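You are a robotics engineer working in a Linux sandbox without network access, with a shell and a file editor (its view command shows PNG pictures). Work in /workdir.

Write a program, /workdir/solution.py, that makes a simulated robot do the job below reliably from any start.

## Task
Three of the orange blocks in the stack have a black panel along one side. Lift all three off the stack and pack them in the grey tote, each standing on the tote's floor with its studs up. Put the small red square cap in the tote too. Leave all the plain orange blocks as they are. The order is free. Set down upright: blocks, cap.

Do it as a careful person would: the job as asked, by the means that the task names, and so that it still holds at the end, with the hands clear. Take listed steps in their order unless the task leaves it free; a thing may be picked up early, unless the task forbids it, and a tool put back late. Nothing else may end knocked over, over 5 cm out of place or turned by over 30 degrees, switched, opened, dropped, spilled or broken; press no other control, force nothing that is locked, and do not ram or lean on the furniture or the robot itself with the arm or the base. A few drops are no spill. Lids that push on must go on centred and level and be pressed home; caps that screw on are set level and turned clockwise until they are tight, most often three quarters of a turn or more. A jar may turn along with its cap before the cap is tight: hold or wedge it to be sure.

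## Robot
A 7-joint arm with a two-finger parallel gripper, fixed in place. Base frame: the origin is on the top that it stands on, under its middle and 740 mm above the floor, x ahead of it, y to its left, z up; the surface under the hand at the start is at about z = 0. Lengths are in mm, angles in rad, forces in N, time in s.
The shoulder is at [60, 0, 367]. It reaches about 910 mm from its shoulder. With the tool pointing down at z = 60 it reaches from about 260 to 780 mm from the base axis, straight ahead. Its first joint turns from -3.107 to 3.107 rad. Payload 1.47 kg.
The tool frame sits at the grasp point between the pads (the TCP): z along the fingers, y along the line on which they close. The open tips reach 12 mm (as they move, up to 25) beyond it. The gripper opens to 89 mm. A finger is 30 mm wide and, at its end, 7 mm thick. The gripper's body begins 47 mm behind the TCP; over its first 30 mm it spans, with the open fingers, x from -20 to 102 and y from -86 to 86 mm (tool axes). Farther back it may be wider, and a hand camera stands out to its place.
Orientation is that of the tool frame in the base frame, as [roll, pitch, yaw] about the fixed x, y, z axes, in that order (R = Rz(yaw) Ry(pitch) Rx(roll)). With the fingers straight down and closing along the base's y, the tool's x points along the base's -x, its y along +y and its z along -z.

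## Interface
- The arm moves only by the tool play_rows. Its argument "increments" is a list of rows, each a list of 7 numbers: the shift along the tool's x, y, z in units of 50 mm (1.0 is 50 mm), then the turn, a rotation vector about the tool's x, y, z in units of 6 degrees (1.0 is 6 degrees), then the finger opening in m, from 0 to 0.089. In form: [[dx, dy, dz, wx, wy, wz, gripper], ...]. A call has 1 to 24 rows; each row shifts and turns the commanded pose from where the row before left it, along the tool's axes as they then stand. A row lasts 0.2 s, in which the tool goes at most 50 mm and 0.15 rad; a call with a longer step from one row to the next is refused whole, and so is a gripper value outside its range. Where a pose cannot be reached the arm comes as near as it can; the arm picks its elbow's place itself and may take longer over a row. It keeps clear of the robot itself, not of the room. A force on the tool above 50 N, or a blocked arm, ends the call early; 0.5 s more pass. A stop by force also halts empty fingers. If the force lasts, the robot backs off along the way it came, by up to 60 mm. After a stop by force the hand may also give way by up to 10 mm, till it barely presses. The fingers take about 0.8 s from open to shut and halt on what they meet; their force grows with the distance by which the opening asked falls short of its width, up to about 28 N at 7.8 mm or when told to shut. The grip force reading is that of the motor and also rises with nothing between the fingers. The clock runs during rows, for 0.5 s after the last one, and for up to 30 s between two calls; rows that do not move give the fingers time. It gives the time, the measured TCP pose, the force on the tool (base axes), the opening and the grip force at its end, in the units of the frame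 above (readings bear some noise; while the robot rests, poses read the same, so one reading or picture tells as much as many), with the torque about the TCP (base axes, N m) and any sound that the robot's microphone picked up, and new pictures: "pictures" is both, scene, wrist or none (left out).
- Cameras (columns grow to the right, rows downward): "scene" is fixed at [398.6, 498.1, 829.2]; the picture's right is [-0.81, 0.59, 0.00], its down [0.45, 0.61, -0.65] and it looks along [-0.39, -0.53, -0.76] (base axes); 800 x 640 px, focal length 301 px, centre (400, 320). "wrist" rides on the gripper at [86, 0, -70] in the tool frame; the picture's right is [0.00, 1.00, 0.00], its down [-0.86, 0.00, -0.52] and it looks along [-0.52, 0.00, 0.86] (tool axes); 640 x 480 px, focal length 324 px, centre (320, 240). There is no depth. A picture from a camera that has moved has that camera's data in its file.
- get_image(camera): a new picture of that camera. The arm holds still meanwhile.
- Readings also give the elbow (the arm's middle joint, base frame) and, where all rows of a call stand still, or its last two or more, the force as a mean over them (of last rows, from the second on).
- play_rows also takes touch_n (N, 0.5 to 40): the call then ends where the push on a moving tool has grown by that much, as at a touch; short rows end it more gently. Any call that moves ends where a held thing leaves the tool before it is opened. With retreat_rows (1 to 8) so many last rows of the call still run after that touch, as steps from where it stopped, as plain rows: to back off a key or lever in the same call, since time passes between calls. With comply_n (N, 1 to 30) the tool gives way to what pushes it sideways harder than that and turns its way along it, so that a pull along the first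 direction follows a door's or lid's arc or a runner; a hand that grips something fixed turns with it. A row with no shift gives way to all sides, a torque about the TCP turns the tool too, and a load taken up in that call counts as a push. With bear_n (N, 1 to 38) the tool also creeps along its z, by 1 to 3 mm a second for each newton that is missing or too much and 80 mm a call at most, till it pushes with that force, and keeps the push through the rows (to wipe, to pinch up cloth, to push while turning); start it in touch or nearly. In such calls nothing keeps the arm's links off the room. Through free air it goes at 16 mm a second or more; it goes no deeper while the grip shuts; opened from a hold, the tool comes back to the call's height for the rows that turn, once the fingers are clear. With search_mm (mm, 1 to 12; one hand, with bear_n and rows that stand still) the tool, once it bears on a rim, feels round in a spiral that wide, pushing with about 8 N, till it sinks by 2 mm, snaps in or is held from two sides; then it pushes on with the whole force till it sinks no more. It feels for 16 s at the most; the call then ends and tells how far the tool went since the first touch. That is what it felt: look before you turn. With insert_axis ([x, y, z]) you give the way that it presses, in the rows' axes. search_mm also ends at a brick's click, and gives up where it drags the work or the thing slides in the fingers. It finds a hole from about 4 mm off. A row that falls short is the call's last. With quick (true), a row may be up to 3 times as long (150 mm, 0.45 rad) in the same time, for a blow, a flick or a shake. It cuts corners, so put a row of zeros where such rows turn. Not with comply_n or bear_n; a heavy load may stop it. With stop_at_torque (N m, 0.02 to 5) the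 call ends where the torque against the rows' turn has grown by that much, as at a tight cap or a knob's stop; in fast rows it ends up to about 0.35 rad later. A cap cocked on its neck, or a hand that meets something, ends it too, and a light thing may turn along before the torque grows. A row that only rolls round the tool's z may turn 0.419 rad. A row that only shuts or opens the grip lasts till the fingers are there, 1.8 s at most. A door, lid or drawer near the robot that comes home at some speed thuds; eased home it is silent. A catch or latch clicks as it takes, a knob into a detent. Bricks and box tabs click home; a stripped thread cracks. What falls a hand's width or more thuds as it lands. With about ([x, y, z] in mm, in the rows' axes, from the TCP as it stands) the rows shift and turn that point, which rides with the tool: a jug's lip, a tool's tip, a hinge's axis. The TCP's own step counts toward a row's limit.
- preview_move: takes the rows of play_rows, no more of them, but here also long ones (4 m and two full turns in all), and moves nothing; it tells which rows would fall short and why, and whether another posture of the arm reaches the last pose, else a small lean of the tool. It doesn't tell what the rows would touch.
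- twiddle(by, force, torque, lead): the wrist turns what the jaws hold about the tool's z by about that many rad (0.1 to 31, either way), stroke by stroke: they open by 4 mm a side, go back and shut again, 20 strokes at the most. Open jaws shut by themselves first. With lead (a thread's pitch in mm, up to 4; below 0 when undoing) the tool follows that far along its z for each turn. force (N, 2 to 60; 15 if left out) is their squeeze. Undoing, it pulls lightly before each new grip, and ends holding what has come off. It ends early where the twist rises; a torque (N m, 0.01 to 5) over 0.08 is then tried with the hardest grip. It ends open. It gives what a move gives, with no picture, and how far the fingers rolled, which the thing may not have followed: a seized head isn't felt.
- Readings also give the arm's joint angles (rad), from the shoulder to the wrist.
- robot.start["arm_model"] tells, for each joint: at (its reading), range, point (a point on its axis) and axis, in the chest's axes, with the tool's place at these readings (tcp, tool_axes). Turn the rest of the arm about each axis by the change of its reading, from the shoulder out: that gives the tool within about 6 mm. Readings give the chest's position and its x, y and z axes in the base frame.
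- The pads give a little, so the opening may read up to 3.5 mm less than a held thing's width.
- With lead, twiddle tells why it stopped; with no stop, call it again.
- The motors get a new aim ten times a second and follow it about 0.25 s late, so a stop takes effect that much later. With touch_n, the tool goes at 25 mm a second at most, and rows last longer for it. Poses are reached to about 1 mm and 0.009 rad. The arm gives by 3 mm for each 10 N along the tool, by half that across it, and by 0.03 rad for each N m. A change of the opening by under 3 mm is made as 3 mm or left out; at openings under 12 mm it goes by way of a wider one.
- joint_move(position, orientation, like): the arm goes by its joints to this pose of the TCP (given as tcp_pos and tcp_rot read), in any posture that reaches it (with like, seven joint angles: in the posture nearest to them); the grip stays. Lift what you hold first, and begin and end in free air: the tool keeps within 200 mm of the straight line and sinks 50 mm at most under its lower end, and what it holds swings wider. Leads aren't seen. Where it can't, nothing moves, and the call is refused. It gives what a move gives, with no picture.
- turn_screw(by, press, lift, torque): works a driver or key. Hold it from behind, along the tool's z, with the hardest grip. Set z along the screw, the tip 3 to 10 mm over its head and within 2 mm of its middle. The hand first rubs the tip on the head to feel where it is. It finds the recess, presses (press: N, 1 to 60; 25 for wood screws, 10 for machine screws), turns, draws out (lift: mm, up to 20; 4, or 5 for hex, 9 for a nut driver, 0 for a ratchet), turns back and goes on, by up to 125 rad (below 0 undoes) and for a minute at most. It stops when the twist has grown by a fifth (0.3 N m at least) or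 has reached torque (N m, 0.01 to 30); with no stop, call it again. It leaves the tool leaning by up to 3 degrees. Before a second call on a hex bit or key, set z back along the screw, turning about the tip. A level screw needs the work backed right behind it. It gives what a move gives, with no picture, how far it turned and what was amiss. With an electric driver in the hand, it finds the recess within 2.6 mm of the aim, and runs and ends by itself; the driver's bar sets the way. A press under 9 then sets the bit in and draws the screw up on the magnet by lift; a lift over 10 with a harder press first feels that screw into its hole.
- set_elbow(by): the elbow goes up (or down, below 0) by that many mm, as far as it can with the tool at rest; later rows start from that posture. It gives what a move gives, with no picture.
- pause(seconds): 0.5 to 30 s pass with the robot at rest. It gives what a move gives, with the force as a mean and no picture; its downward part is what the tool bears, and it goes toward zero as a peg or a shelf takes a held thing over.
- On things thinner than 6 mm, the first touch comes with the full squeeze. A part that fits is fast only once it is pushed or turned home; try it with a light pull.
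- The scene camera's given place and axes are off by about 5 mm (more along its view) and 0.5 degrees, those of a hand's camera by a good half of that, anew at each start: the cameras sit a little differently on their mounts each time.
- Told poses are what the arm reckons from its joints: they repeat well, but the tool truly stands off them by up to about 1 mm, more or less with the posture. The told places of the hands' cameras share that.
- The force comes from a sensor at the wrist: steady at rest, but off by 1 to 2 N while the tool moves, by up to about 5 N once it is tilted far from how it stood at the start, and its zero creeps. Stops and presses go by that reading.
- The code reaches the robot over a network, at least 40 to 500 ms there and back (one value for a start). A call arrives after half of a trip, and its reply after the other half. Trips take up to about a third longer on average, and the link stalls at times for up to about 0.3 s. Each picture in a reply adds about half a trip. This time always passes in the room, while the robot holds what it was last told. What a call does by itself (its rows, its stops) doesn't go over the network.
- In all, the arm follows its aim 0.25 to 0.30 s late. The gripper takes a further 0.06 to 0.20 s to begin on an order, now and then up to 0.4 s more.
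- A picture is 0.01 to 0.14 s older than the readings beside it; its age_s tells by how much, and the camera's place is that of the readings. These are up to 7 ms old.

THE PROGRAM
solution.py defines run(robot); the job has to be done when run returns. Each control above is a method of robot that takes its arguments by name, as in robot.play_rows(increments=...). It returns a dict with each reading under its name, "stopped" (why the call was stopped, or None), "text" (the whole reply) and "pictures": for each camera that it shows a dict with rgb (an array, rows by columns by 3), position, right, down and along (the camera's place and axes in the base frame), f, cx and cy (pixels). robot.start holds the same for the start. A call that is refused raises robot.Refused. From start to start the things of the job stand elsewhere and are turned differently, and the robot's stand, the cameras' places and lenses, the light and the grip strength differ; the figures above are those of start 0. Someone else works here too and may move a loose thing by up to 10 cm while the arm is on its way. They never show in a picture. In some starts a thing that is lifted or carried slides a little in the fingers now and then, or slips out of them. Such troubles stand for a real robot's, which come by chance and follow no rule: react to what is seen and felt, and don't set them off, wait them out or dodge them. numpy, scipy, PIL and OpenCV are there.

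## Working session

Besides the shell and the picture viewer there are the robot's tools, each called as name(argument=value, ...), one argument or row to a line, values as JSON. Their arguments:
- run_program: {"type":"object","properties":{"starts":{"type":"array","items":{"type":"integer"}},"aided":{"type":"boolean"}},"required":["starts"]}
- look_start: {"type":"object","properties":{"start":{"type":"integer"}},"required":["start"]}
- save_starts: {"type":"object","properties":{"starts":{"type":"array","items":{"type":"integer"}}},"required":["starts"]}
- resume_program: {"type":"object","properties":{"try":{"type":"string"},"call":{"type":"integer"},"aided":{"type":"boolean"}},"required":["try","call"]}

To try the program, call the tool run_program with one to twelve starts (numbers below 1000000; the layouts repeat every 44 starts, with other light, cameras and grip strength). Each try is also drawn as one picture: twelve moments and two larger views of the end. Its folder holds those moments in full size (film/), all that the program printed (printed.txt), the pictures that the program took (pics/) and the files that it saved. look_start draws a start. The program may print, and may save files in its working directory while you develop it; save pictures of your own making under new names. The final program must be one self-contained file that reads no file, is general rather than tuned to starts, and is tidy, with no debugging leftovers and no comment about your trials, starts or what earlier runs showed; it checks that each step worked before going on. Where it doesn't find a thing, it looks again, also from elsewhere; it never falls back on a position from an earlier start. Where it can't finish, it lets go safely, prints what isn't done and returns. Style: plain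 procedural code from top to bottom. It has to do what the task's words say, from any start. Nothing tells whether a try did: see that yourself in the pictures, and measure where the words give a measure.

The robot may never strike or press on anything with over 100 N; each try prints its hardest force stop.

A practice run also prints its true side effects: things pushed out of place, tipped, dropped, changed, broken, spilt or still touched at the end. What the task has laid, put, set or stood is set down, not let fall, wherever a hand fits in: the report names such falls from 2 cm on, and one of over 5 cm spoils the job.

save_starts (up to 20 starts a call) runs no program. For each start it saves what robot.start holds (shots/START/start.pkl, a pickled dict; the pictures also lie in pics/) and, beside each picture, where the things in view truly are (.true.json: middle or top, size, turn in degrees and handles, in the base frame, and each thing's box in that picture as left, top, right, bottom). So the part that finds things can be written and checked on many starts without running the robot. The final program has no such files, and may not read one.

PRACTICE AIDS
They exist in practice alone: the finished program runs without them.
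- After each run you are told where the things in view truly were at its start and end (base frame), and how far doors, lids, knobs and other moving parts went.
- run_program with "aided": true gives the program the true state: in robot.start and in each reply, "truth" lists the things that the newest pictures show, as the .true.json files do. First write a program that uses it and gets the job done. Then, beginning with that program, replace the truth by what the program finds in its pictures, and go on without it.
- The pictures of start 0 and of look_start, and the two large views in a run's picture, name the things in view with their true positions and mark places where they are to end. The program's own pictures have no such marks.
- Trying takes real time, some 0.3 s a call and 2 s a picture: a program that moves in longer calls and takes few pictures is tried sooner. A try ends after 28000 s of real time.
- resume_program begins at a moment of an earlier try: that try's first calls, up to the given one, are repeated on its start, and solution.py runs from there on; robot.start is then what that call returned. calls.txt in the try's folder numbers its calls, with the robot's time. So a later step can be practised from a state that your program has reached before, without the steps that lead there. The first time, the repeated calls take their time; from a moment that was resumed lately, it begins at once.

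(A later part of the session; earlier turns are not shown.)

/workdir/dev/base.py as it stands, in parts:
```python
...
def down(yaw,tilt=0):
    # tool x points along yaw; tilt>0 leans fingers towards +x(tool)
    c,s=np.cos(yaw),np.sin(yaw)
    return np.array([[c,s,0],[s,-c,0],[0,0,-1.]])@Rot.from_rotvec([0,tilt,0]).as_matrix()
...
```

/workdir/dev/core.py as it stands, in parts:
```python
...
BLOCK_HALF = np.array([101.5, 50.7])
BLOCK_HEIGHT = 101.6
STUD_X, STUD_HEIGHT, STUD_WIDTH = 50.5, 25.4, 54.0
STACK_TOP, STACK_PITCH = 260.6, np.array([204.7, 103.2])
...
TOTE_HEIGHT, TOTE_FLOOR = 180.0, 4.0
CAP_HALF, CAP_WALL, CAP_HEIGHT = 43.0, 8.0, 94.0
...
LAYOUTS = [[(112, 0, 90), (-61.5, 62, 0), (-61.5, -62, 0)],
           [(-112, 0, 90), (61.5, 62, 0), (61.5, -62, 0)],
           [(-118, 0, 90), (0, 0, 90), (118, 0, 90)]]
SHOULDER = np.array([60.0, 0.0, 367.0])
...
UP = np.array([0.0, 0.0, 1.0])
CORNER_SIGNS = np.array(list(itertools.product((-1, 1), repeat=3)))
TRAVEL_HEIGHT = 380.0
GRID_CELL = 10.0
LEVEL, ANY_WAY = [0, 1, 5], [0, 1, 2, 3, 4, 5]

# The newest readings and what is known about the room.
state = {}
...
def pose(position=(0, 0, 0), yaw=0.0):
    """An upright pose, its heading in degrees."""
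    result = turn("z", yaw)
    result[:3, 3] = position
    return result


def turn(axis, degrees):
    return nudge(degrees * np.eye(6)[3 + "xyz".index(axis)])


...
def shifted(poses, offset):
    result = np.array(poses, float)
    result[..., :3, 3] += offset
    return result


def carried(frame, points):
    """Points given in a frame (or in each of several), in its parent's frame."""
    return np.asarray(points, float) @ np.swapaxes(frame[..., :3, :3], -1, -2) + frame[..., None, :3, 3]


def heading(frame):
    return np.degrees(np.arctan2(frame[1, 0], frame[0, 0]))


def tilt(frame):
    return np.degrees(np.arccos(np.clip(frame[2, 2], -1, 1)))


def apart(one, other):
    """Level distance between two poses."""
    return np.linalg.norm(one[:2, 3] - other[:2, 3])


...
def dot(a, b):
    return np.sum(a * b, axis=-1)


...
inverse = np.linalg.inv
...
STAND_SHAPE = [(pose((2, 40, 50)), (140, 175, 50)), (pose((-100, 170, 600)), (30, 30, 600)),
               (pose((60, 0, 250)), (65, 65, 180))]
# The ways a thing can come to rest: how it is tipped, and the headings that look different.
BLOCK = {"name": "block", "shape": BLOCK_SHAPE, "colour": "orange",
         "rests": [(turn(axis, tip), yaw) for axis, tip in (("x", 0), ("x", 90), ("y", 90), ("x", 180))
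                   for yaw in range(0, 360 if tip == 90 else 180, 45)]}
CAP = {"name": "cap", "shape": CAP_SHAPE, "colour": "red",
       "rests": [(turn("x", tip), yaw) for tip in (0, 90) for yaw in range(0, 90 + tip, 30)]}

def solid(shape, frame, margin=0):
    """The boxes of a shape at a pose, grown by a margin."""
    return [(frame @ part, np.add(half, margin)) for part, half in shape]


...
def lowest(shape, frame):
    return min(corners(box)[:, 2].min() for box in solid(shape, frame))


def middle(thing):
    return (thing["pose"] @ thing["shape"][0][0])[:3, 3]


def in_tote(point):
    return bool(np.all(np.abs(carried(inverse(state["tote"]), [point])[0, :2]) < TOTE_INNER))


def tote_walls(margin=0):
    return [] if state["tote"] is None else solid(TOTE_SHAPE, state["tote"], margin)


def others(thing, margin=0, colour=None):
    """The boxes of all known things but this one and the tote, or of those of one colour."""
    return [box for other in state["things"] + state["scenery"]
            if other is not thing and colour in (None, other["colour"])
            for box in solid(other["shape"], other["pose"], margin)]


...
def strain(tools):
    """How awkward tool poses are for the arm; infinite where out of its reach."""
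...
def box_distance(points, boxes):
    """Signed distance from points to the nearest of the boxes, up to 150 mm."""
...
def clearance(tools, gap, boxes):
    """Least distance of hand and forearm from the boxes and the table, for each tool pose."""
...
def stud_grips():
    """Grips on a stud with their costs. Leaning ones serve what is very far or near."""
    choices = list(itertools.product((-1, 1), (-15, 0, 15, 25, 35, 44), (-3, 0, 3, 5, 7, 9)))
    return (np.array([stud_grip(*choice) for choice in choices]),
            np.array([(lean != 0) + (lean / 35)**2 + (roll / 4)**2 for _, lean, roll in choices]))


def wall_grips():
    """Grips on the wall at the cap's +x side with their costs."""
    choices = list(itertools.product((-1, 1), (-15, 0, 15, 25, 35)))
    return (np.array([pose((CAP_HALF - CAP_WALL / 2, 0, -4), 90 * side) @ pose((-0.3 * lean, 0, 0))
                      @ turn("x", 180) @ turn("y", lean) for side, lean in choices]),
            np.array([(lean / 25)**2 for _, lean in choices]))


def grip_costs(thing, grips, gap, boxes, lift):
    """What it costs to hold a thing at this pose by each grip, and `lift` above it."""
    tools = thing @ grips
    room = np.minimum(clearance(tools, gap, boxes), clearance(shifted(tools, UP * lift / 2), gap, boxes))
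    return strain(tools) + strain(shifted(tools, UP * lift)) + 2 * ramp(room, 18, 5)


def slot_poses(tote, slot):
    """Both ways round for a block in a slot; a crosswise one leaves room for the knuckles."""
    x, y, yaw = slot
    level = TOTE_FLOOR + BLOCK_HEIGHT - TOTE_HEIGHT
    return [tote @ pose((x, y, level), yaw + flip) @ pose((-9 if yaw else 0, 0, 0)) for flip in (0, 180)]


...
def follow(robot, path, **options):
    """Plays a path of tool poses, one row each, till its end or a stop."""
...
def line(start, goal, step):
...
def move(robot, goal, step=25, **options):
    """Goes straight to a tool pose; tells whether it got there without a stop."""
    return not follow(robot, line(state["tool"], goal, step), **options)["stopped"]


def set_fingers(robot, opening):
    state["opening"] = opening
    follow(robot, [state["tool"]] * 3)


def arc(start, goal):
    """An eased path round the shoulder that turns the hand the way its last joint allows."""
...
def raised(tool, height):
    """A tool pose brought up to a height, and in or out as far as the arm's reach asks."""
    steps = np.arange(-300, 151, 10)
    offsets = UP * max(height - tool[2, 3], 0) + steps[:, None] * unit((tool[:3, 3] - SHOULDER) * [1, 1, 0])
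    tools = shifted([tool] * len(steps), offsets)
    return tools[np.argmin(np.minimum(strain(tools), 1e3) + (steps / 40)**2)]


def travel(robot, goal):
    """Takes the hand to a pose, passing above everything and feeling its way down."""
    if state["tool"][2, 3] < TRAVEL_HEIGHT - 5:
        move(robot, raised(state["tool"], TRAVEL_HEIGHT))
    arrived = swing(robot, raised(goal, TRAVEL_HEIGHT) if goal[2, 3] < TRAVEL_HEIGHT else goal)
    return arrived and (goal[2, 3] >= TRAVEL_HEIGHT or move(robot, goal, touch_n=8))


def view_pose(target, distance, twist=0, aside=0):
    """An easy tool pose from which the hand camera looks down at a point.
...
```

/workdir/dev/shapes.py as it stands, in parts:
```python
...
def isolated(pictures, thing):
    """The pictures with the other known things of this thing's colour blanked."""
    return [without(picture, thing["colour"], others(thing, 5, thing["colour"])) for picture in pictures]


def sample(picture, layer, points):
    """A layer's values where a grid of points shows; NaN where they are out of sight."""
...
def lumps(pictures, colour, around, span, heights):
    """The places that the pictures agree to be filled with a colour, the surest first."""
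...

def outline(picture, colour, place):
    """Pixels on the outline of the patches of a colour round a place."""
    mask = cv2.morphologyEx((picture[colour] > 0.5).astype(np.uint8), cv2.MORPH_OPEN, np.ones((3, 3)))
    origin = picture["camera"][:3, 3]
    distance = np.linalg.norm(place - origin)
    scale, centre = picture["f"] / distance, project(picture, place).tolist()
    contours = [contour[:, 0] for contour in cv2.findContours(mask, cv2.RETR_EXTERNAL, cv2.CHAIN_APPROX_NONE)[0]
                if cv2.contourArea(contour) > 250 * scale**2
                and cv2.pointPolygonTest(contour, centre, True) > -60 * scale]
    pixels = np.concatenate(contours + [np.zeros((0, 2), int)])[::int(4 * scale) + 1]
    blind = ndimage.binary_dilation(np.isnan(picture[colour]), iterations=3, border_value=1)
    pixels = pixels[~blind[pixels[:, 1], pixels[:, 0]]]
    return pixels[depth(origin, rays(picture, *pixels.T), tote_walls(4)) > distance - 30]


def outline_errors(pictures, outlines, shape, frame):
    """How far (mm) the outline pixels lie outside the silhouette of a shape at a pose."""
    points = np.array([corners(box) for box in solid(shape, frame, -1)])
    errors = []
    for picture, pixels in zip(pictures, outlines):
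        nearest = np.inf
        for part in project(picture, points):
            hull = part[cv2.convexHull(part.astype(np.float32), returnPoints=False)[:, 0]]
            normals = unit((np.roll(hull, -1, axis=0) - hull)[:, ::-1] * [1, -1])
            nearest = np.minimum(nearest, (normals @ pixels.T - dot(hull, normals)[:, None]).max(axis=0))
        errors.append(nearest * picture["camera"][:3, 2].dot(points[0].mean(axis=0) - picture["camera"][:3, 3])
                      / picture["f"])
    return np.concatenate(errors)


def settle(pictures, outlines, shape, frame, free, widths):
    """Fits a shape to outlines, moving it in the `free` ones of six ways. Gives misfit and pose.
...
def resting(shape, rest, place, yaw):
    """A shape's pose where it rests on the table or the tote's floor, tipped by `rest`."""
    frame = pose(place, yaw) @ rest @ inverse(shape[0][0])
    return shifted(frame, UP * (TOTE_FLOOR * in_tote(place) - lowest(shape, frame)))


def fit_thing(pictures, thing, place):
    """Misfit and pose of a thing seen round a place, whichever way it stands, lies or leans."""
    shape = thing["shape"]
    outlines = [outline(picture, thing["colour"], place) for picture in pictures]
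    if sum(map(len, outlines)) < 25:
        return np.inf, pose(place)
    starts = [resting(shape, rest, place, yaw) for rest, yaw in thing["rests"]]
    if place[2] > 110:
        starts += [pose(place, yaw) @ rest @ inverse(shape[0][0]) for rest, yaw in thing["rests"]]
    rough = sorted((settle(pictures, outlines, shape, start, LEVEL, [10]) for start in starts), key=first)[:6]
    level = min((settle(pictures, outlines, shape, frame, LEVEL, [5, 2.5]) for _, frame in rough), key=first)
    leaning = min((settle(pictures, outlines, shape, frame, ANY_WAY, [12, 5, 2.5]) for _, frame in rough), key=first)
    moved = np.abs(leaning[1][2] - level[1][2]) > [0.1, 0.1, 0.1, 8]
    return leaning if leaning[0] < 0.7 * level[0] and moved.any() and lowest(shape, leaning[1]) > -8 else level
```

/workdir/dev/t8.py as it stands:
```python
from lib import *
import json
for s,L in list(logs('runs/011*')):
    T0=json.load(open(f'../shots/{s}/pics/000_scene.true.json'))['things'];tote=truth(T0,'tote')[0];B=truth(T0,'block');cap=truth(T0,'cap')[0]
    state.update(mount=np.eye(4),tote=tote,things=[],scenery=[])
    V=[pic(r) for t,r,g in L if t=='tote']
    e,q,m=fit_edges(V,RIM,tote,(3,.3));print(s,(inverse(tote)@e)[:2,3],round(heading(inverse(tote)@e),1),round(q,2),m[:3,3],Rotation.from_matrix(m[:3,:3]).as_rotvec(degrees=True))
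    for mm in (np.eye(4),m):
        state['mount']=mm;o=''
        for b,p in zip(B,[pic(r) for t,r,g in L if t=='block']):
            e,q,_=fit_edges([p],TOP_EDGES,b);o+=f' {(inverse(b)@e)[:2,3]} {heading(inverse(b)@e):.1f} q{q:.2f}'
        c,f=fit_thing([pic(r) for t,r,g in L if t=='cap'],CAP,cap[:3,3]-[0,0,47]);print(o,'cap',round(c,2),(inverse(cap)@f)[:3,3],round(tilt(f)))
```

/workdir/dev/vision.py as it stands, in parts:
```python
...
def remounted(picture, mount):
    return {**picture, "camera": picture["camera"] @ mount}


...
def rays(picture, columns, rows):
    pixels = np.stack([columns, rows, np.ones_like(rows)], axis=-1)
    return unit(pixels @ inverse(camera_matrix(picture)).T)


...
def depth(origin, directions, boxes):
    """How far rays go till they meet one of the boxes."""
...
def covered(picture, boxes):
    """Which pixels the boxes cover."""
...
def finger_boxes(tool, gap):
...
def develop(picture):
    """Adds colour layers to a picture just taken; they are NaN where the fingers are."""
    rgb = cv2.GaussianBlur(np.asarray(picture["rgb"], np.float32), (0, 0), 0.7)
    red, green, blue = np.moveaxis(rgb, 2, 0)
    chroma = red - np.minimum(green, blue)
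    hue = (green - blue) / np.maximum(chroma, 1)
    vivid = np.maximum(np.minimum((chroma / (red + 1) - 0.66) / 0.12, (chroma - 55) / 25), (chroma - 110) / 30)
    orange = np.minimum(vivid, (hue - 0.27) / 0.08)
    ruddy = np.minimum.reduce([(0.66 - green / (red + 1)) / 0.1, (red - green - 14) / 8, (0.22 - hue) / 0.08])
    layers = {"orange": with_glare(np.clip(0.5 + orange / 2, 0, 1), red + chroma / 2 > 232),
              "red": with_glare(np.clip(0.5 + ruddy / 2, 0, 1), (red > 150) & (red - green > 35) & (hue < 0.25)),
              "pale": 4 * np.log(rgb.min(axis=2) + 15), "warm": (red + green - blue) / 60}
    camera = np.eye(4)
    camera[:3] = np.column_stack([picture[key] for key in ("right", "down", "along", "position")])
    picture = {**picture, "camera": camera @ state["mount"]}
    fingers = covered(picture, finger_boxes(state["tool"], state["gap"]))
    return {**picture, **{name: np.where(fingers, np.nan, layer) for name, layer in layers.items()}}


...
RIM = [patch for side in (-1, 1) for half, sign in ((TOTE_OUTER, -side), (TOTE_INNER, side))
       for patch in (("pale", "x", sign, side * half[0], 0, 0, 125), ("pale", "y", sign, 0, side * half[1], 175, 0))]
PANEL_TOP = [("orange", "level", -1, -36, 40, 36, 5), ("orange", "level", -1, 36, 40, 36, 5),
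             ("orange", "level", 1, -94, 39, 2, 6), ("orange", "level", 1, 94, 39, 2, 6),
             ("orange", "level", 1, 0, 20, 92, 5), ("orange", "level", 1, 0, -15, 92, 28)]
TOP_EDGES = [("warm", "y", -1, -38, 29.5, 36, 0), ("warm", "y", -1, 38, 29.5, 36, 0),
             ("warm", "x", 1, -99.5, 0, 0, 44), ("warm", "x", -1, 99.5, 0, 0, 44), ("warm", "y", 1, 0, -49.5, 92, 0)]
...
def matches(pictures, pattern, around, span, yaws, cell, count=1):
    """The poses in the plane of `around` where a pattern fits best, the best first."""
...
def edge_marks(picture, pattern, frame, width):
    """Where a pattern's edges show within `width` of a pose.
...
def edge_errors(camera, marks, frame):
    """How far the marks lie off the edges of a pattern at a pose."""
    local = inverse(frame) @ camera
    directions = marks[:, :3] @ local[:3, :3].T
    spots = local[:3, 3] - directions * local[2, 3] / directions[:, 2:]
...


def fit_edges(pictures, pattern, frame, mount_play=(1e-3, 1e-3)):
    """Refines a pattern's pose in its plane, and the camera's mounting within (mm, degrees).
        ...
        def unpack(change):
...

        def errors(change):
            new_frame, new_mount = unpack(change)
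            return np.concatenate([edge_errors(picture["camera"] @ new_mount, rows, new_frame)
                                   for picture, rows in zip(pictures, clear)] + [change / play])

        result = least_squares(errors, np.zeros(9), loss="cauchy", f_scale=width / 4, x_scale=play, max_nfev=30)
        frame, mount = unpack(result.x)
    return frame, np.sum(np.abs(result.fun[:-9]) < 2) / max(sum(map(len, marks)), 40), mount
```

View /tmp/a.png

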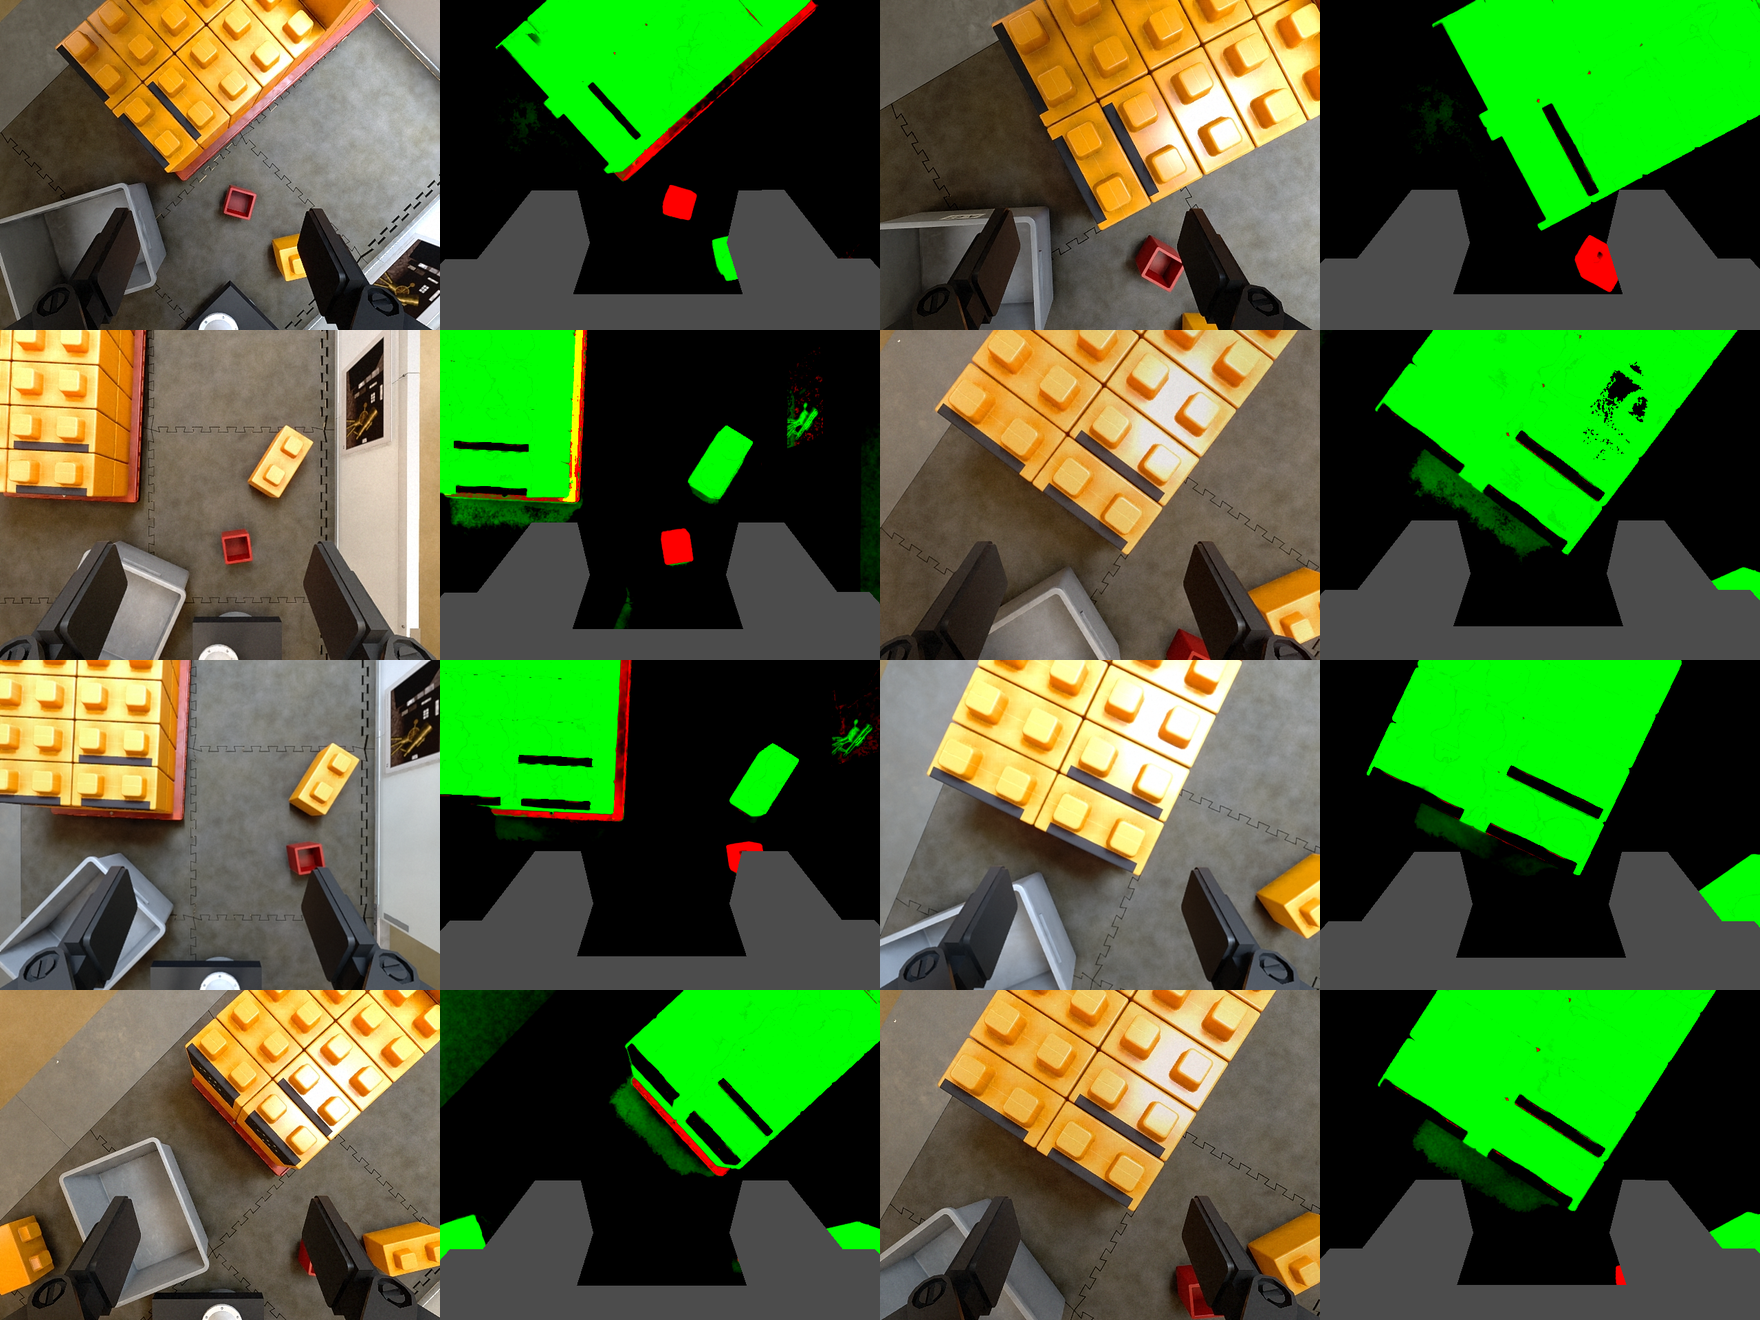

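```bash
cd /workdir/dev; python3 - <<'E'
s=open('vision.py').read()
s=s.replace("red + chroma / 2 > 232)","(red + chroma / 2 > 215) & (ruddy < 0))")
s=s.replace("29.5","30.3")
s=s.replace('''            return np.concatenate([edge_errors(picture["camera"] @ new_mount, rows, new_frame)
                                   for picture, rows in zip(pictures, clear)] + [change / play])

        result = least_squares(errors, np.zeros(9), loss="cauchy", f_scale=width / 4, x_scale=play, max_nfev=30)
        frame, mount = unpack(result.x)
    return frame, np.sum(np.abs(result.fun[:-9]) < 2) / max(sum(map(len, marks)), 40), mount
''','''            misses = np.concatenate([edge_errors(picture["camera"] @ new_mount, rows, new_frame)
                                     for picture, rows in zip(pictures, clear)])
            return np.concatenate([misses / np.hypot(1, 2 * misses / width), change / play])

        result = least_squares(errors, np.zeros(9), x_scale=play, max_nfev=30)
        frame, mount = unpack(result.x)
    return frame, np.sum(np.abs(result.fun[:-9]) < 1.4) / max(sum(map(len, marks)), 20), mount
''')
open('vision.py','w').write(s)

s=open('shapes.py').read()
s=s.replace('''def outline(picture, colour, place):
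    """Pixels on the outline of the patches of a colour round a place."""
''','''def outline(picture, thing, place):
    """Pixels on the outline of the patches of a thing's colour round a place, and their size in mm."""
    colour = thing["colour"]
''')
s=s.replace('''    return pixels[depth(origin, rays(picture, *pixels.T), tote_walls(4)) > distance - 30]''',
'''    hidden = depth(origin, rays(picture, *pixels.T), tote_walls(4) + others(thing, 4)) < distance - 30
    return pixels[~hidden], 1 / scale''')
s=s.replace("for picture, pixels in zip(pictures, outlines):","for picture, (pixels, size) in zip(pictures, outlines):")
s=s.replace('''nearest * picture["camera"][:3, 2].dot(points[0].mean(axis=0) - picture["camera"][:3, 3])
                      / picture["f"])''','nearest * size)')
a=s.index('def fit_thing')
s=s[:a]+'''def filled(pictures, thing, frame):
    """The share of a thing's body that shows its colour, were it at this pose."""
    body, half = solid(thing["shape"], frame)[0]
    points = carried(body, [np.array(list(itertools.product((-0.8, -0.3, 0.3, 0.8), repeat=3))) * half])
    values = np.array([sample(picture, thing["colour"], points) for picture in pictures])
    return np.nansum(values) / max(np.isfinite(values).sum(), 1)


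def fit_thing(pictures, thing, place, upright=False):
    """Misfit and pose of a thing seen round a place, whichever way it stands, lies or leans."""
    shape = thing["shape"]
    outlines = [outline(picture, thing, place) for picture in pictures]
    if sum(len(pixels) for pixels, _ in outlines) < 25:
        return np.inf, pose(place)
    rests = [(rest, yaw) for rest, yaw in thing["rests"] if not upright or tilt(rest) < 1]
    starts = [resting(shape, rest, place, yaw) for rest, yaw in rests]
    if place[2] > 110:
        starts += [pose(place, yaw) @ rest @ inverse(shape[0][0]) for rest, yaw in rests]
    rough = sorted((settle(pictures, outlines, shape, start, LEVEL, [10]) for start in starts), key=first)[:6]
    fits = [settle(pictures, outlines, shape, frame, LEVEL, [5, 2.5]) for _, frame in rough]
    fits = [(misfit * (1 + tilt(frame) / 900), frame) for misfit, frame in fits if lowest(shape, frame) < 5]
    for _, frame in [] if upright else rough:
        misfit, frame = settle(pictures, outlines, shape, frame, ANY_WAY, [12, 5, 2.5])
        fits.append((1.3 * misfit + 0.08 + max(-lowest(shape, frame) - 4, 0) / 30, frame))
    return min(fits, key=first)


def refit(pictures, thing, frame, free=LEVEL):
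    """A thing's pose, refined from one that it should be near; None if it isn't seen there."""
    pictures = isolated(pictures, thing)
    outlines = [outline(picture, thing, (frame @ thing["shape"][0][0])[:3, 3]) for picture in pictures]
    if sum(len(pixels) for pixels, _ in outlines) < 15 or filled(pictures, thing, frame) < thing["fill"]:
        return None
    misfit, frame = settle(pictures, outlines, thing["shape"], frame, free, [5, 2.5])
    return frame if misfit < MISFIT_LIMIT else None
'''
open('shapes.py','w').write(s)

s=open('core.py').read()
s=s.replace("GRID_CELL = 10.0\n","GRID_CELL = 10.0\nMISFIT_LIMIT = 1.0\n")
s=s.replace('''"colour": "orange",
''','''"colour": "orange", "fill": 0.2, "turns": (0, 180),
         "standoff": 45, "opening": 74, "release": 66, "gaps": (40, 58),
''').replace('''"colour": "red",
''','''"colour": "red", "fill": 0.7, "turns": (0, 90, 180, 270),
       "standoff": 75, "opening": 40, "release": 30, "gaps": (3, 20),
''')
s=s.replace("pose((CAP_HALF - CAP_WALL / 2, 0, -4), 90 * side) @ pose((-0.3 * lean, 0, 0))\n                      @ turn","pose((CAP_HALF - CAP_WALL / 2, 0, 0.35 * abs(lean) - 16), 90 * side)\n                      @ pose((-0.2 * lean, 0, 0)) @ turn")
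open('core.py','w').write(s)
E
cat > main.py <<'E'


# ---------------------------------------------------------------- finding things

def look(robot, target, distance, twist=0, aside=0):
    tool = view_pose(np.asarray(target, float), distance, twist, aside)
    if tool is not None:
        travel(robot, tool)
    return snapshot(robot)


def snapshot(robot):
    return develop(robot.get_image(camera="wrist")["pictures"]["wrist"])


def surveys(robot):
    """Pictures of all the table within reach: those at hand first, then new ones from other places."""
    if state["survey"]:
        yield state["survey"]
    for radius, distance, bearings in ((520, 790, range(-90, 91, 45)), (660, 700, range(80, -81, -40)),
                                       (400, 700, range(-100, 101, 40))):
        spots = [SHOULDER * [1, 1, 0] + radius * turn("z", bearing)[:3, 0] for bearing in bearings]
        state["survey"] = [look(robot, spot, distance) for spot in spots]
        yield state["survey"]


def fit_tote(pictures, guess, *mount_play):
    return fit_edges(pictures, RIM, matches(pictures, RIM, guess, 150, range(-45, 46, 3), 3)[0][1], *mount_play)


def find_tote(robot):
    """Finds the tote. Views of its rim with the camera turned both ways also tell how the camera is mounted."""
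    for pictures in surveys(robot):
        guess = matches(pictures, RIM, pose((350, 0, TOTE_HEIGHT)), 750, range(0, 180, 3), 4)[0][1]
        views = [look(robot, guess[:3, 3], *view) for view in ((310, -90), (450, 0), (310, 90))]
        tote, share, mount = fit_tote(views, guess, (2.5, 0.2))
        if share > 0.55:
            state.update(tote=tote, mount=mount, survey=[remounted(picture, mount) for picture in pictures])
            return
    raise RuntimeError("the tote was not found")


def orange_share(pictures, frame, ys):
    """How orange a band of a block's top is in each of the pictures that show it."""
    points = carried(frame, [[(x, y, 0) for x in range(-70, 71, 10)] for y in ys])
    bands = [sample(picture, "orange", points) for picture in pictures]
    return [np.nanmean(band) for band in bands if np.isfinite(band).mean() > 0.3]


def read_stack(pictures, block):
    """The poses of the stack's top blocks round a known one: the panelled, and the plain."""
    panelled, plain = [], []
    for step in itertools.product(range(-1, 2), range(-7, 8)):
        cell = block @ pose((*(STACK_PITCH * step), 0))
        if min(orange_share(pictures, cell, range(-20, 21, 10)), default=0) < 0.7:
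            continue
        sides = [side for side in (cell, cell @ turn("z", 180))
                 if min(orange_share(pictures[:1], side, (36, 40, 44)), default=1) < 0.3]
        (panelled if sides else plain).append(sides[0] if sides else cell)
    return panelled, plain


def stack_scenery(panelled, plain):
    """What stays of the stack: its columns of blocks and the red base under them."""
    shape = [(pose((0, 0, -130)), (*BLOCK_HALF, 130)), (pose(), (STUD_X + 28, 28, STUD_HEIGHT))]
    tops = plain + [shifted(block, -UP * BLOCK_HEIGHT) for block in panelled]
    base = [(pose((*top[:2, 3], 28), heading(top)), (*(BLOCK_HALF + 36), 30)) for top in tops]
    return ([{"shape": shape, "colour": "orange", "pose": top} for top in tops]
            + [{"shape": base, "colour": "red", "pose": pose()}])


def fit_stacked(picture, guess):
    """The pose of a panelled block on the stack near a guess; None if there is none."""
    score, guess = matches([picture], PANEL_TOP, guess, 24, range(-6, 7, 2), 2)[0]
    block, share, _ = fit_edges([picture], TOP_EDGES, guess)
    return block if score > 0.5 and share > 0.45 else None


def find_stack(robot):
    for pictures in surveys(robot):
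        guess = matches(pictures, PANEL_TOP, pose((350, 0, STACK_TOP)), 900, range(0, 360, 4), 5)[0][1]
        picture = look(robot, guess[:3, 3], 400)
        block = fit_stacked(picture, guess)
        panelled, plain = ([], []) if block is None else read_stack([picture] + pictures, block)
        if len(panelled) == 3:
            state["things"] += [{**BLOCK, "pose": block, "status": "stacked"} for block in panelled]
            state["scenery"] += stack_scenery(panelled, plain)
            return
    raise RuntimeError("the three panelled blocks were not found")


def find_plain_blocks():
    """Notes the loose plain blocks, so that they are neither hit nor taken for a fallen one."""
    pictures = isolated(state["survey"], BLOCK)
    for place in lumps(pictures, "orange", (350, 0), 800, [55])[:4]:
        misfit, frame = fit_thing(pictures, BLOCK, place)
        if misfit < 1.5 * MISFIT_LIMIT:
            state["scenery"].append({**BLOCK, "pose": frame})


def find_cap(robot):
    for pictures in surveys(robot):
        pictures = isolated(pictures, CAP)
        places = [place for place in lumps(pictures, "red", (350, 0), 800, [55])
                  if np.linalg.norm(place - SHOULDER) < 1000]
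        for misfit, frame in sorted((fit_thing(pictures, CAP, place, True) for place in places[:6]), key=first):
            cap = {**CAP, "pose": frame, "status": "standing"}
            if misfit < 2 * MISFIT_LIMIT and locate(robot, cap):
                state["things"].append(cap)
                return
    raise RuntimeError("the cap was not found")


def update_tote(tote):
    """Takes a new pose of the tote; if it has moved, what is in it has moved along."""
    change = tote @ inverse(state["tote"])
    if apart(tote, state["tote"]) > 4 or abs(heading(change)) > 1.5:
        for thing in state["things"]:
            if thing is not state["held"] and in_tote(middle(thing)):
                thing["pose"] = change @ thing["pose"]
    state["tote"] = tote


def locate_tote(robot):
    """Measures the tote anew and gives the pictures. Past a held thing, it takes its corners one by one."""
    spots = [(0, 0, 0)] if state["held"] is None else [(170, 120, 0), (170, -120, 0), (-170, -120, 0)]
    for distance, aside in ((400, 0), (520, 15), (600, -15)):
        pictures = [look(robot, spot, distance, 0, aside) for spot in carried(state["tote"], spots)]
        tote, share, _ = fit_tote(pictures, state["tote"])
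        if share > 0.4:
            update_tote(tote)
            return pictures
    raise RuntimeError("the tote is not to be found any more")


def locate(robot, thing):
    """Measures a thing's pose from close by, looking farther round where it has moved or fallen."""
    if thing["status"] == "stacked":
        for aside in (0, 15, -15):
            block = fit_stacked(look(robot, thing["pose"][:3, 3], 260, 0, aside), thing["pose"])
            if block is not None:
                thing["pose"] = block
                return True
        thing["status"] = "fallen"
    if thing["status"] != "fallen":
        frame = refit([look(robot, middle(thing), 440)], thing, thing["pose"])
        if frame is not None:
            thing["pose"] = frame
            return True
    spot = middle(thing) * [1, 1, 0]
    pictures = isolated([look(robot, spot, 720, 0, aside) for aside in (-10, 10)], thing)
    places = lumps(pictures, thing["colour"], spot, 500, range(50, 351, 50))
    for place in sorted(places, key=lambda place: np.linalg.norm((place - spot)[:2]))[:3]:
        pictures = isolated([look(robot, place, 450, 0, aside) for aside in (25, 0, -25)], thing)
        for place in lumps(pictures, thing["colour"], place, 100, range(50, 351, 20))[:1]:
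            misfit, frame = fit_thing(pictures, thing, place, thing["status"] == "standing")
            if misfit < MISFIT_LIMIT and filled(pictures, thing, frame) > thing["fill"]:
                thing["pose"] = frame
                return True
    return False


# ---------------------------------------------------------------- planning

def grip_table(thing, grips, lift):
    """The ways round that a thing's pose can be read, and what each grip costs for each."""
    frames = [thing["pose"] @ turn("z", angle) for angle in thing["turns"]]
    boxes = tote_walls() + others(thing)
    costs = np.array([grip_costs(frame, grips, thing["opening"], boxes, lift) for frame in frames])
    if thing["status"] == "stacked":
        costs += [np.minimum(strain(shifted(frame @ grips, UP * STACK_LIFT)), 4) for frame in frames]
    return frames, costs


def best_plan(frames, picks, grips, goals, puts):
    """The cheapest way from a pick to a put: (cost, the thing's pose, grip, goal)."""
    costs = picks.min(axis=0) + puts.min(axis=0)
    best = np.argmin(costs)
    return costs[best], frames[np.argmin(picks[:, best])], grips[best], goals[np.argmin(puts[:, best])]


def plan_block(block, grip=None):
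    """Chooses a grip and a slot for a block that leave good slots for those still on the stack."""
    grips, base = stud_grips()
    packed = [other["slot"] for other in state["things"] if other["status"] == "packed" and "slot" in other]
    later = [grip_table(other, grips, 36) for other in state["things"]
             if other["status"] == "stacked" and other is not block]
    if grip is None:
        frames, picks = grip_table(block, grips, 36 if block["status"] == "stacked" else 120)
    else:
        frames, picks = [block["pose"]], np.where(np.all(grips == grip, axis=(1, 2)), 0, np.inf)[None]
    boxes = tote_walls() + others(block)
    choices = [(np.inf, None, None)]
    for layout in LAYOUTS:
        if not set(packed) <= set(layout):
            continue
        goals = {slot: slot_poses(state["tote"], slot) for slot in layout if slot not in packed}
        puts = {slot: base + [grip_costs(goal, grips, block["release"], boxes, 215) for goal in goals[slot]]
                for slot in goals}
        for slot, *rest in itertools.permutations(goals):
            cost, *plan = best_plan(frames, picks, grips, goals[slot], puts[slot])
            cost += sum(min(best_plan(*table, grips, goals[other], puts[other])[0], 50)
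                        for table, other in zip(later, rest))
            choices.append((cost + (layout is LAYOUTS[-1]), plan, slot))
    _, plan, block["slot"] = min(choices, key=first)
    return plan


def plan_cap(cap, grip=None):
    """Chooses a grip for the cap and a stud to stand it on."""
    grips, base = wall_grips() if grip is None else (grip[None], 0)
    frames, picks = grip_table(cap, grips, 120) if grip is None else ([cap["pose"]], np.zeros((1, 1)))
    goals = [block["pose"] @ pose((x, 0, CAP_HEIGHT), angle) for block in state["things"]
             if block["status"] == "packed" for x in (-STUD_X, STUD_X) for angle in cap["turns"]]
    boxes = tote_walls() + others(cap)
    puts = np.array([grip_costs(goal, grips, cap["release"], boxes, 110) for goal in goals]).reshape(-1, len(grips))
    cost, *plan = best_plan(frames, picks + base, grips, goals, puts) if goals else [np.inf]
    return plan if np.isfinite(cost) else None


def route(thing, grip, start, goal):
    """The best path for a held thing between two tool poses: out from its neighbours, up, over and down."""
    body, half = solid(thing["shape"], inverse(grip))[0]
    skin = carried(body, np.array(list(itertools.product((-1, -0.5, 0, 0.5, 1), (-1, 0, 1), (-1, 1)))) * half)
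    boxes = tote_walls() + others(thing)
    choices = []
    exits = [np.zeros(3)] + [far * (start @ inverse(grip) @ turn("z", angle))[:3, 0] * [1, 1, 0]
                             for far in (70, 140, 210) for angle in range(0, 360, 30)]
    for height, leave in itertools.product((CARRY_HEIGHT, STACK_TOP + 70), exits):
        via = raised(shifted(start, leave), height + start[2, 3] - carried(start, skin)[:, 2].min())
        above = raised(goal, height - 15 + goal[2, 3] - carried(goal, skin)[:, 2].min())
        path = np.array(line(start, via, 25) + arc(via, above) + line(above, goal, 25))
        way = np.cumsum(np.linalg.norm(np.diff(path[:, :3, 3], axis=0, prepend=start[None, :3, 3]), axis=1))
        if choices and way[-1] / 100 > min(choices, key=first)[0]:
            continue
        room = np.minimum(box_distance(carried(path, skin) - 15 * UP, boxes).min(axis=1),
                          clearance(path, thing["gaps"][1], boxes))
        lack = np.maximum(np.minimum(way / 10 - 10, 20) - room, 0)
        choices.append((way[-1] / 100 + lack.max() + lack.mean() + min(strain(path).max(), 30), list(path)))
    return min(choices, key=first)[1]


# ---------------------------------------------------------------- handling

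def holds(thing):
    """Whether the thing is still in the fingers; if not, notes where it fell from."""
    if state["held"] is thing and state["gap"] < thing["gaps"][0]:
        state["held"] = None
        thing.update(status="fallen", pose=state["tool"] @ inverse(state["grip"]))
    return state["held"] is thing


def let_go(robot, thing):
    """Opens the fingers a little and draws them off a thing."""
    state["held"] = None
    set_fingers(robot, thing["release"])
    move(robot, shifted(state["tool"], thing["standoff"] * thing["pose"][:3, 2]), 15)
    if in_tote(state["tool"][:3, 3]) and state["tool"][2, 3] < TOTE_HEIGHT + 70:
        move(robot, shifted(state["tool"], UP * (TOTE_HEIGHT + 70 - state["tool"][2, 3])))


def lifted(tool, height):
    """The tool pose straight above by `height`, or by as much of it as the arm reaches."""
    tools = shifted([tool] * 21, np.linspace(0, max(height, 0), 21)[:, None] * UP)
    return tools[np.argmin(np.append(np.isfinite(strain(tools))[1:], False))]


def grasp(robot, thing, grip):
    """Closes the fingers on a thing, unless it has moved or something is in their way."""
    state["opening"] = thing["opening"]
    if not travel(robot, shifted(thing["pose"] @ grip, thing["standoff"] * thing["pose"][:3, 2])):
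        return False
    if thing["status"] == "standing":
        frame = refit([snapshot(robot)], thing, thing["pose"])
        if frame is None or apart(frame, thing["pose"]) > 10:
            return False
        thing["pose"] = frame
    tool = thing["pose"] @ grip
    move(robot, tool, 10, touch_n=4)
    if np.linalg.norm(state["tool"][:3, 3] - tool[:3, 3]) < 8:
        set_fingers(robot, 0)
        if thing["gaps"][0] < state["gap"] < thing["gaps"][1]:
            state.update(held=thing, grip=grip)
            return True
    let_go(robot, thing)
    return False


def tote_in_place(picture):
    """Whether what a picture shows of the tote's rim, if anything, is where it should be."""
    if len(edge_marks(picture, RIM, state["tote"], 4)) < 20:
        return True
    tote, share, _ = fit_edges([picture], RIM, state["tote"])
    return share > 0.5 and apart(tote, state["tote"]) < 8


def lower(robot, thing, goal, sunk):
    """Feels a held thing down to a pose, trying a little to each side where it is caught on the way."""
    tool = goal @ state["grip"]
    for offset in ((0, 0), (6, 0), (-6, 0), (0, 6), (0, -6)):
        target = shifted(tool, goal[:3, :2] @ offset)
        if any(offset):
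            move(robot, shifted(state["tool"], UP * 12), 6)
            move(robot, shifted(target, UP * (state["tool"][2, 3] - tool[2, 3])), 6)
        move(robot, shifted(target, -UP * 6), 20, touch_n=4)
        if not holds(thing):
            return False
        if state["tool"][2, 3] - tool[2, 3] < sunk + 12:
            return True
    move(robot, raised(state["tool"], TRAVEL_HEIGHT))
    return False


def pack(robot, thing):
    """Takes a thing to its place in the tote and sets it down there."""
    planner = plan_cap if thing["name"] == "cap" else plan_block
    plan = planner(thing)
    if plan is None:
        return
    thing["pose"], grip, goal = plan
    clear = lifted(thing["pose"] @ grip, CARRY_HEIGHT - lowest(thing["shape"], thing["pose"]))
    hover = shifted(goal @ grip, UP * (HOVER_HEIGHT - lowest(thing["shape"], goal)))
    path = route(thing, grip, clear, hover)
    if not grasp(robot, thing, grip):
        return
    move(robot, clear, 12 if thing["status"] == "stacked" else 25)
    for _ in range(3):
        if not holds(thing):
            return
        arrived = not follow(robot, path)["stopped"]
        if not holds(thing):
            return
        picture = snapshot(robot)
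        if arrived and tote_in_place(picture):
            frame = state["tool"] @ inverse(grip)
            seen = refit([picture], thing, frame, [2]) if thing["name"] == "cap" else None
            if lower(robot, thing, goal, 15 if seen is None else frame[2, 3] - seen[2, 3]):
                frame = state["tool"] @ inverse(grip)
                thing.update(status="packed", pose=pose((*frame[:2, 3], goal[2, 3]), heading(frame)))
                let_go(robot, thing)
                return
        if not holds(thing):
            return
        locate_tote(robot)
        plan = planner(thing, grip)
        if plan is None:
            break
        goal = plan[2]
        path = route(thing, grip, state["tool"], shifted(goal @ grip, UP * (HOVER_HEIGHT - lowest(thing["shape"], goal))))
    raise RuntimeError("no way to set it down")


def check_packed(robot):
    """Looks into the tote; what isn't where it was set down has to be packed again."""
    pictures = locate_tote(robot)
    for thing in state["things"]:
        if thing["status"] == "packed":
            frame = refit(pictures, thing, thing["pose"])
            if frame is None or apart(frame, thing["pose"]) > 8:
                thing["status"] = "fallen"


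def next_thing():
    """Loose blocks first, then the stack from its front, the farthest first, and the cap last."""
    def rank(thing):
        if thing["status"] != "stacked":
            return (2 if thing["name"] == "cap" else 0,)
        ahead = sum((inverse(thing["pose"]) @ other["pose"])[1, 3] > BLOCK_HALF[1]
                    for other in state["things"] if other["status"] == "stacked")
        return 1, ahead, -np.linalg.norm(middle(thing) - SHOULDER)

    return min((thing for thing in state["things"] if thing["status"] != "packed" and thing.get("tries", 0) < TRIES),
               key=rank, default=None)


def run(robot):
    note(robot.start)
    state.update(opening=89, mount=np.eye(4), held=None, tote=None, survey=[], things=[],
                 scenery=[{"shape": STAND_SHAPE, "colour": "grey", "pose": pose()}])
    try:
        find_tote(robot)
        find_stack(robot)
        find_plain_blocks()
        find_cap(robot)
        while (thing := next_thing()) is not None:
            thing["tries"] = thing.get("tries", 0) + 1
            if locate(robot, thing):
                pack(robot, thing)
            state["opening"] = 89
            check_packed(robot)
    except RuntimeError as reason:
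        print("Stopped:", reason)
E
python3 - <<'E'
s=open('core.py').read()
s=s.replace("TRAVEL_HEIGHT = 380.0\n","TRAVEL_HEIGHT, CARRY_HEIGHT, HOVER_HEIGHT, STACK_LIFT = 380.0, 228.0, 215.0, 60.0\nTRIES = 6\n")
open('core.py','w').write(s)
s=open('vision.py').read()
s=s.replace('''    fingers = covered(picture, finger_boxes(state["tool"], state["gap"]))
''','''    held = [] if state["held"] is None else solid(state["held"]["shape"], state["tool"] @ inverse(state["grip"]), 8)
    layers["pale"][covered(picture, held)] = np.nan
    fingers = covered(picture, finger_boxes(state["tool"], state["gap"]))
''')
open('vision.py','w').write(s)
E
cat > trace.py <<'E'


# ---- dev tracing (never part of the final file)
import builtins, pickle, time as _time, functools, copy
_shots = []
def print(*a):
    with open('log.txt', 'a') as f: builtins.print(*a, file=f)
def _s(v):
    if isinstance(v, np.ndarray) and v.shape == (4, 4): return f"<{v[0,3]:.1f} {v[1,3]:.1f} {v[2,3]:.1f} h{heading(v):.1f} t{tilt(v):.0f}>"
    if isinstance(v, np.ndarray): return str(v.round(1)) if v.size < 8 else f'arr{v.shape}'
    if isinstance(v, dict): return f"{v['name']}:{v.get('status')}{_s(v.get('pose'))}" if 'name' in v else f"pic{v.get('n','')}"
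    if isinstance(v, (list, tuple)): return '[' + ' '.join(map(_s, v)) + ']' if len(v) < 6 else f'list{len(v)}'
    if isinstance(v, (float, np.floating)): return f'{v:.2f}'
    return '' if hasattr(v, 'play_rows') else str(v)
def _trace(name):
    f = globals()[name]
    def g(*a, **k):
        t = _time.process_time(); before = ' '.join(map(_s, a)); r = f(*a, **k)
        print(f"{state.get('clock',0):.0f} c{state.get('calls',0)} {name}({before}) -> {_s(r)} gap {state['gap']} [{_time.process_time()-t:.1f}s]"); return r
    globals()[name] = g
for _n in 'fit_tote fit_stacked fit_thing refit plan_block plan_cap plan_aside route grasp lower tote_in_place locate lifted cap_mouth'.split():
    if _n in globals(): _trace(_n)
_note = note
def note(reply):
    state['clock'] = reply['clock']; state['calls'] = state.get('calls', -1) + 1
    if reply.get('stopped') or 'heard' in reply['text']: print('   STOP', state['calls'], reply['tcp_pos'], reply['finger_gap'], reply['wrist_force'], (reply.get('stopped') or '')[:70], [l for l in reply['text'].split('\n') if 'heard' in l])
    return _note(reply)
def snapshot(robot):
    r = robot.get_image(camera="wrist"); state['calls'] += 1
    _shots.append((r, copy.deepcopy({k: v for k, v in state.items() if k != 'survey'})))
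    return {**develop(r["pictures"]["wrist"]), 'n': len(_shots) - 1}
_run = run
def run(robot):
    try: _run(robot)
    finally:
        print('END', [_s(t) + f" x{t.get('tries')}" for t in state['things']])
        for r, _ in _shots: r['pictures']['wrist'].pop('rgb')
        pickle.dump(_shots, open('shots.pkl', 'wb'))
E
cat > mk.sh <<'E'
#!/bin/sh
# mk.sh [extra dev files]  -> ../solution.py
cd /workdir/dev && cat core.py vision.py shapes.py main.py "$@" > ../solution.py && python3 -c "import runpy;runpy.run_path('../solution.py')"
E
chmod +x mk.sh; ./mk.sh trace.py; python3 t8.py; python3 t6.py | grep -v "^    "
```

```text
0 [-0.79 -1.34] -0.5 1.0 [ 1.21 -1.27  0.95] [-0.18 -0.14 -0.01]
 [-0.85  1.58] 0.2 q1.00 [-0.95  1.76] 0.1 q1.00 [-0.49  1.58] 0.0 q1.00 cap 0.09 [-1.26 -1.39  0.  ] 0
 [-0.69  1.02] 0.2 q1.00 [-1.16  1.19] 0.1 q1.00 [-0.79  0.85] 0.1 q1.00 cap 0.08 [-1.09 -1.44  0.  ] 0
11 [ 0.71 -0.25] 0.6 1.0 [ 1.79  0.83 -2.32] [ 0.24 -0.42 -0.52]
 [-1.15  2.15] 0.7 q1.00 [-1.35  1.36] 0.7 q1.00 [-2.28  1.66] 0.6 q1.00 cap 0.24 [-1.52 -3.43  0.  ] 0
 [-0.39  1.95] 1.3 q1.00 [-0.57  1.05] 1.2 q1.00 [-1.36  1.22] 1.0 q1.00 cap 0.28 [-1.6  -1.84  0.  ] 0
20 [0.05 1.46] -0.1 1.0 [-0.47 -0.81  1.32] [ 0.01  0.12 -0.06]
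 [1.39 1.75] 0.6 q1.00 [0.8  0.86] 0.5 q1.00 [0.55 1.66] 0.3 q1.00 cap 0.32 [ 1.98 -0.59  0.  ] 0
 [1.25 0.97] 0.7 q1.00 [0.78 0.38] 0.6 q1.00 [0.62 0.99] 0.4 q1.00 cap 0.28 [1.25 0.06 0.  ] 0
10 1.57 1.22 q1.00 [3, 3, 3] 11 [] 1.0s
14 1.99 1.19 q1.00 [1, 2, 2] 6 [] 0.9s
17 2.26 1.03 q1.00 [3, 3, 4] 4 [] 0.9s
18 2.11 1.19 q0.54 [3, 3, 4] 6 [] 1.0s
27 2.36 1.33 q1.00 [5, 5, 4] 6 [] 1.0s
4 2.05 1.15 q0.54 [2, 2, 3] 4 [] 1.0s
5 2.34 1.36 q0.57 [1, 2, 9] 6 [] 1.0s
7 2.05 1.20 q1.00 [0, 1, 1] 4 [] 1.0s
0 1.99 1.33 q1.00 [2, 2, 2] 6 [] 0.9s
11 2.45 1.38 q1.00 [2, 2, 4] 6 [] 1.0s
20 2.38 1.40 q1.00 [2, 2] 7 [(1, 0)] 1.1s
```

run_program(
  starts=[0],
)

```text
start 0: the program ran to its end; ended at 228 s after 91 calls; force stops 0; side effects: none; picture: runs/012_start0/film.png
truly, at the start (base frame, mm): star block middle [264.0, -735.0, 222.0], turned 42.0 degrees; crate top [551.0, -368.0, 4.0], turned -155.0 degrees; star block middle [126.0, -584.0, 222.0], turned 42.0 degrees; star block middle [50.0, -653.0, 222.0], turned 42.0 degrees; cap marker middle [158.0, -225.0, 47.0], turned -153.0 degrees; grey tote middle [551.0, -368.0, 90.0], turned -155.0 degrees
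truly, at the end (base frame, mm): star block middle [635.0, -398.0, 68.0], turned 115.0 degrees; crate top [551.0, -368.0, 4.0], turned -155.0 degrees; star block middle [454.0, -422.0, 68.0], turned -155.0 degrees; star block middle [582.0, -286.0, 68.0], turned 115.0 degrees; cap marker middle [627.0, -264.0, 153.0], turned -155.0 degrees; grey tote middle [551.0, -368.0, 90.0], turned -155.0 degrees
```

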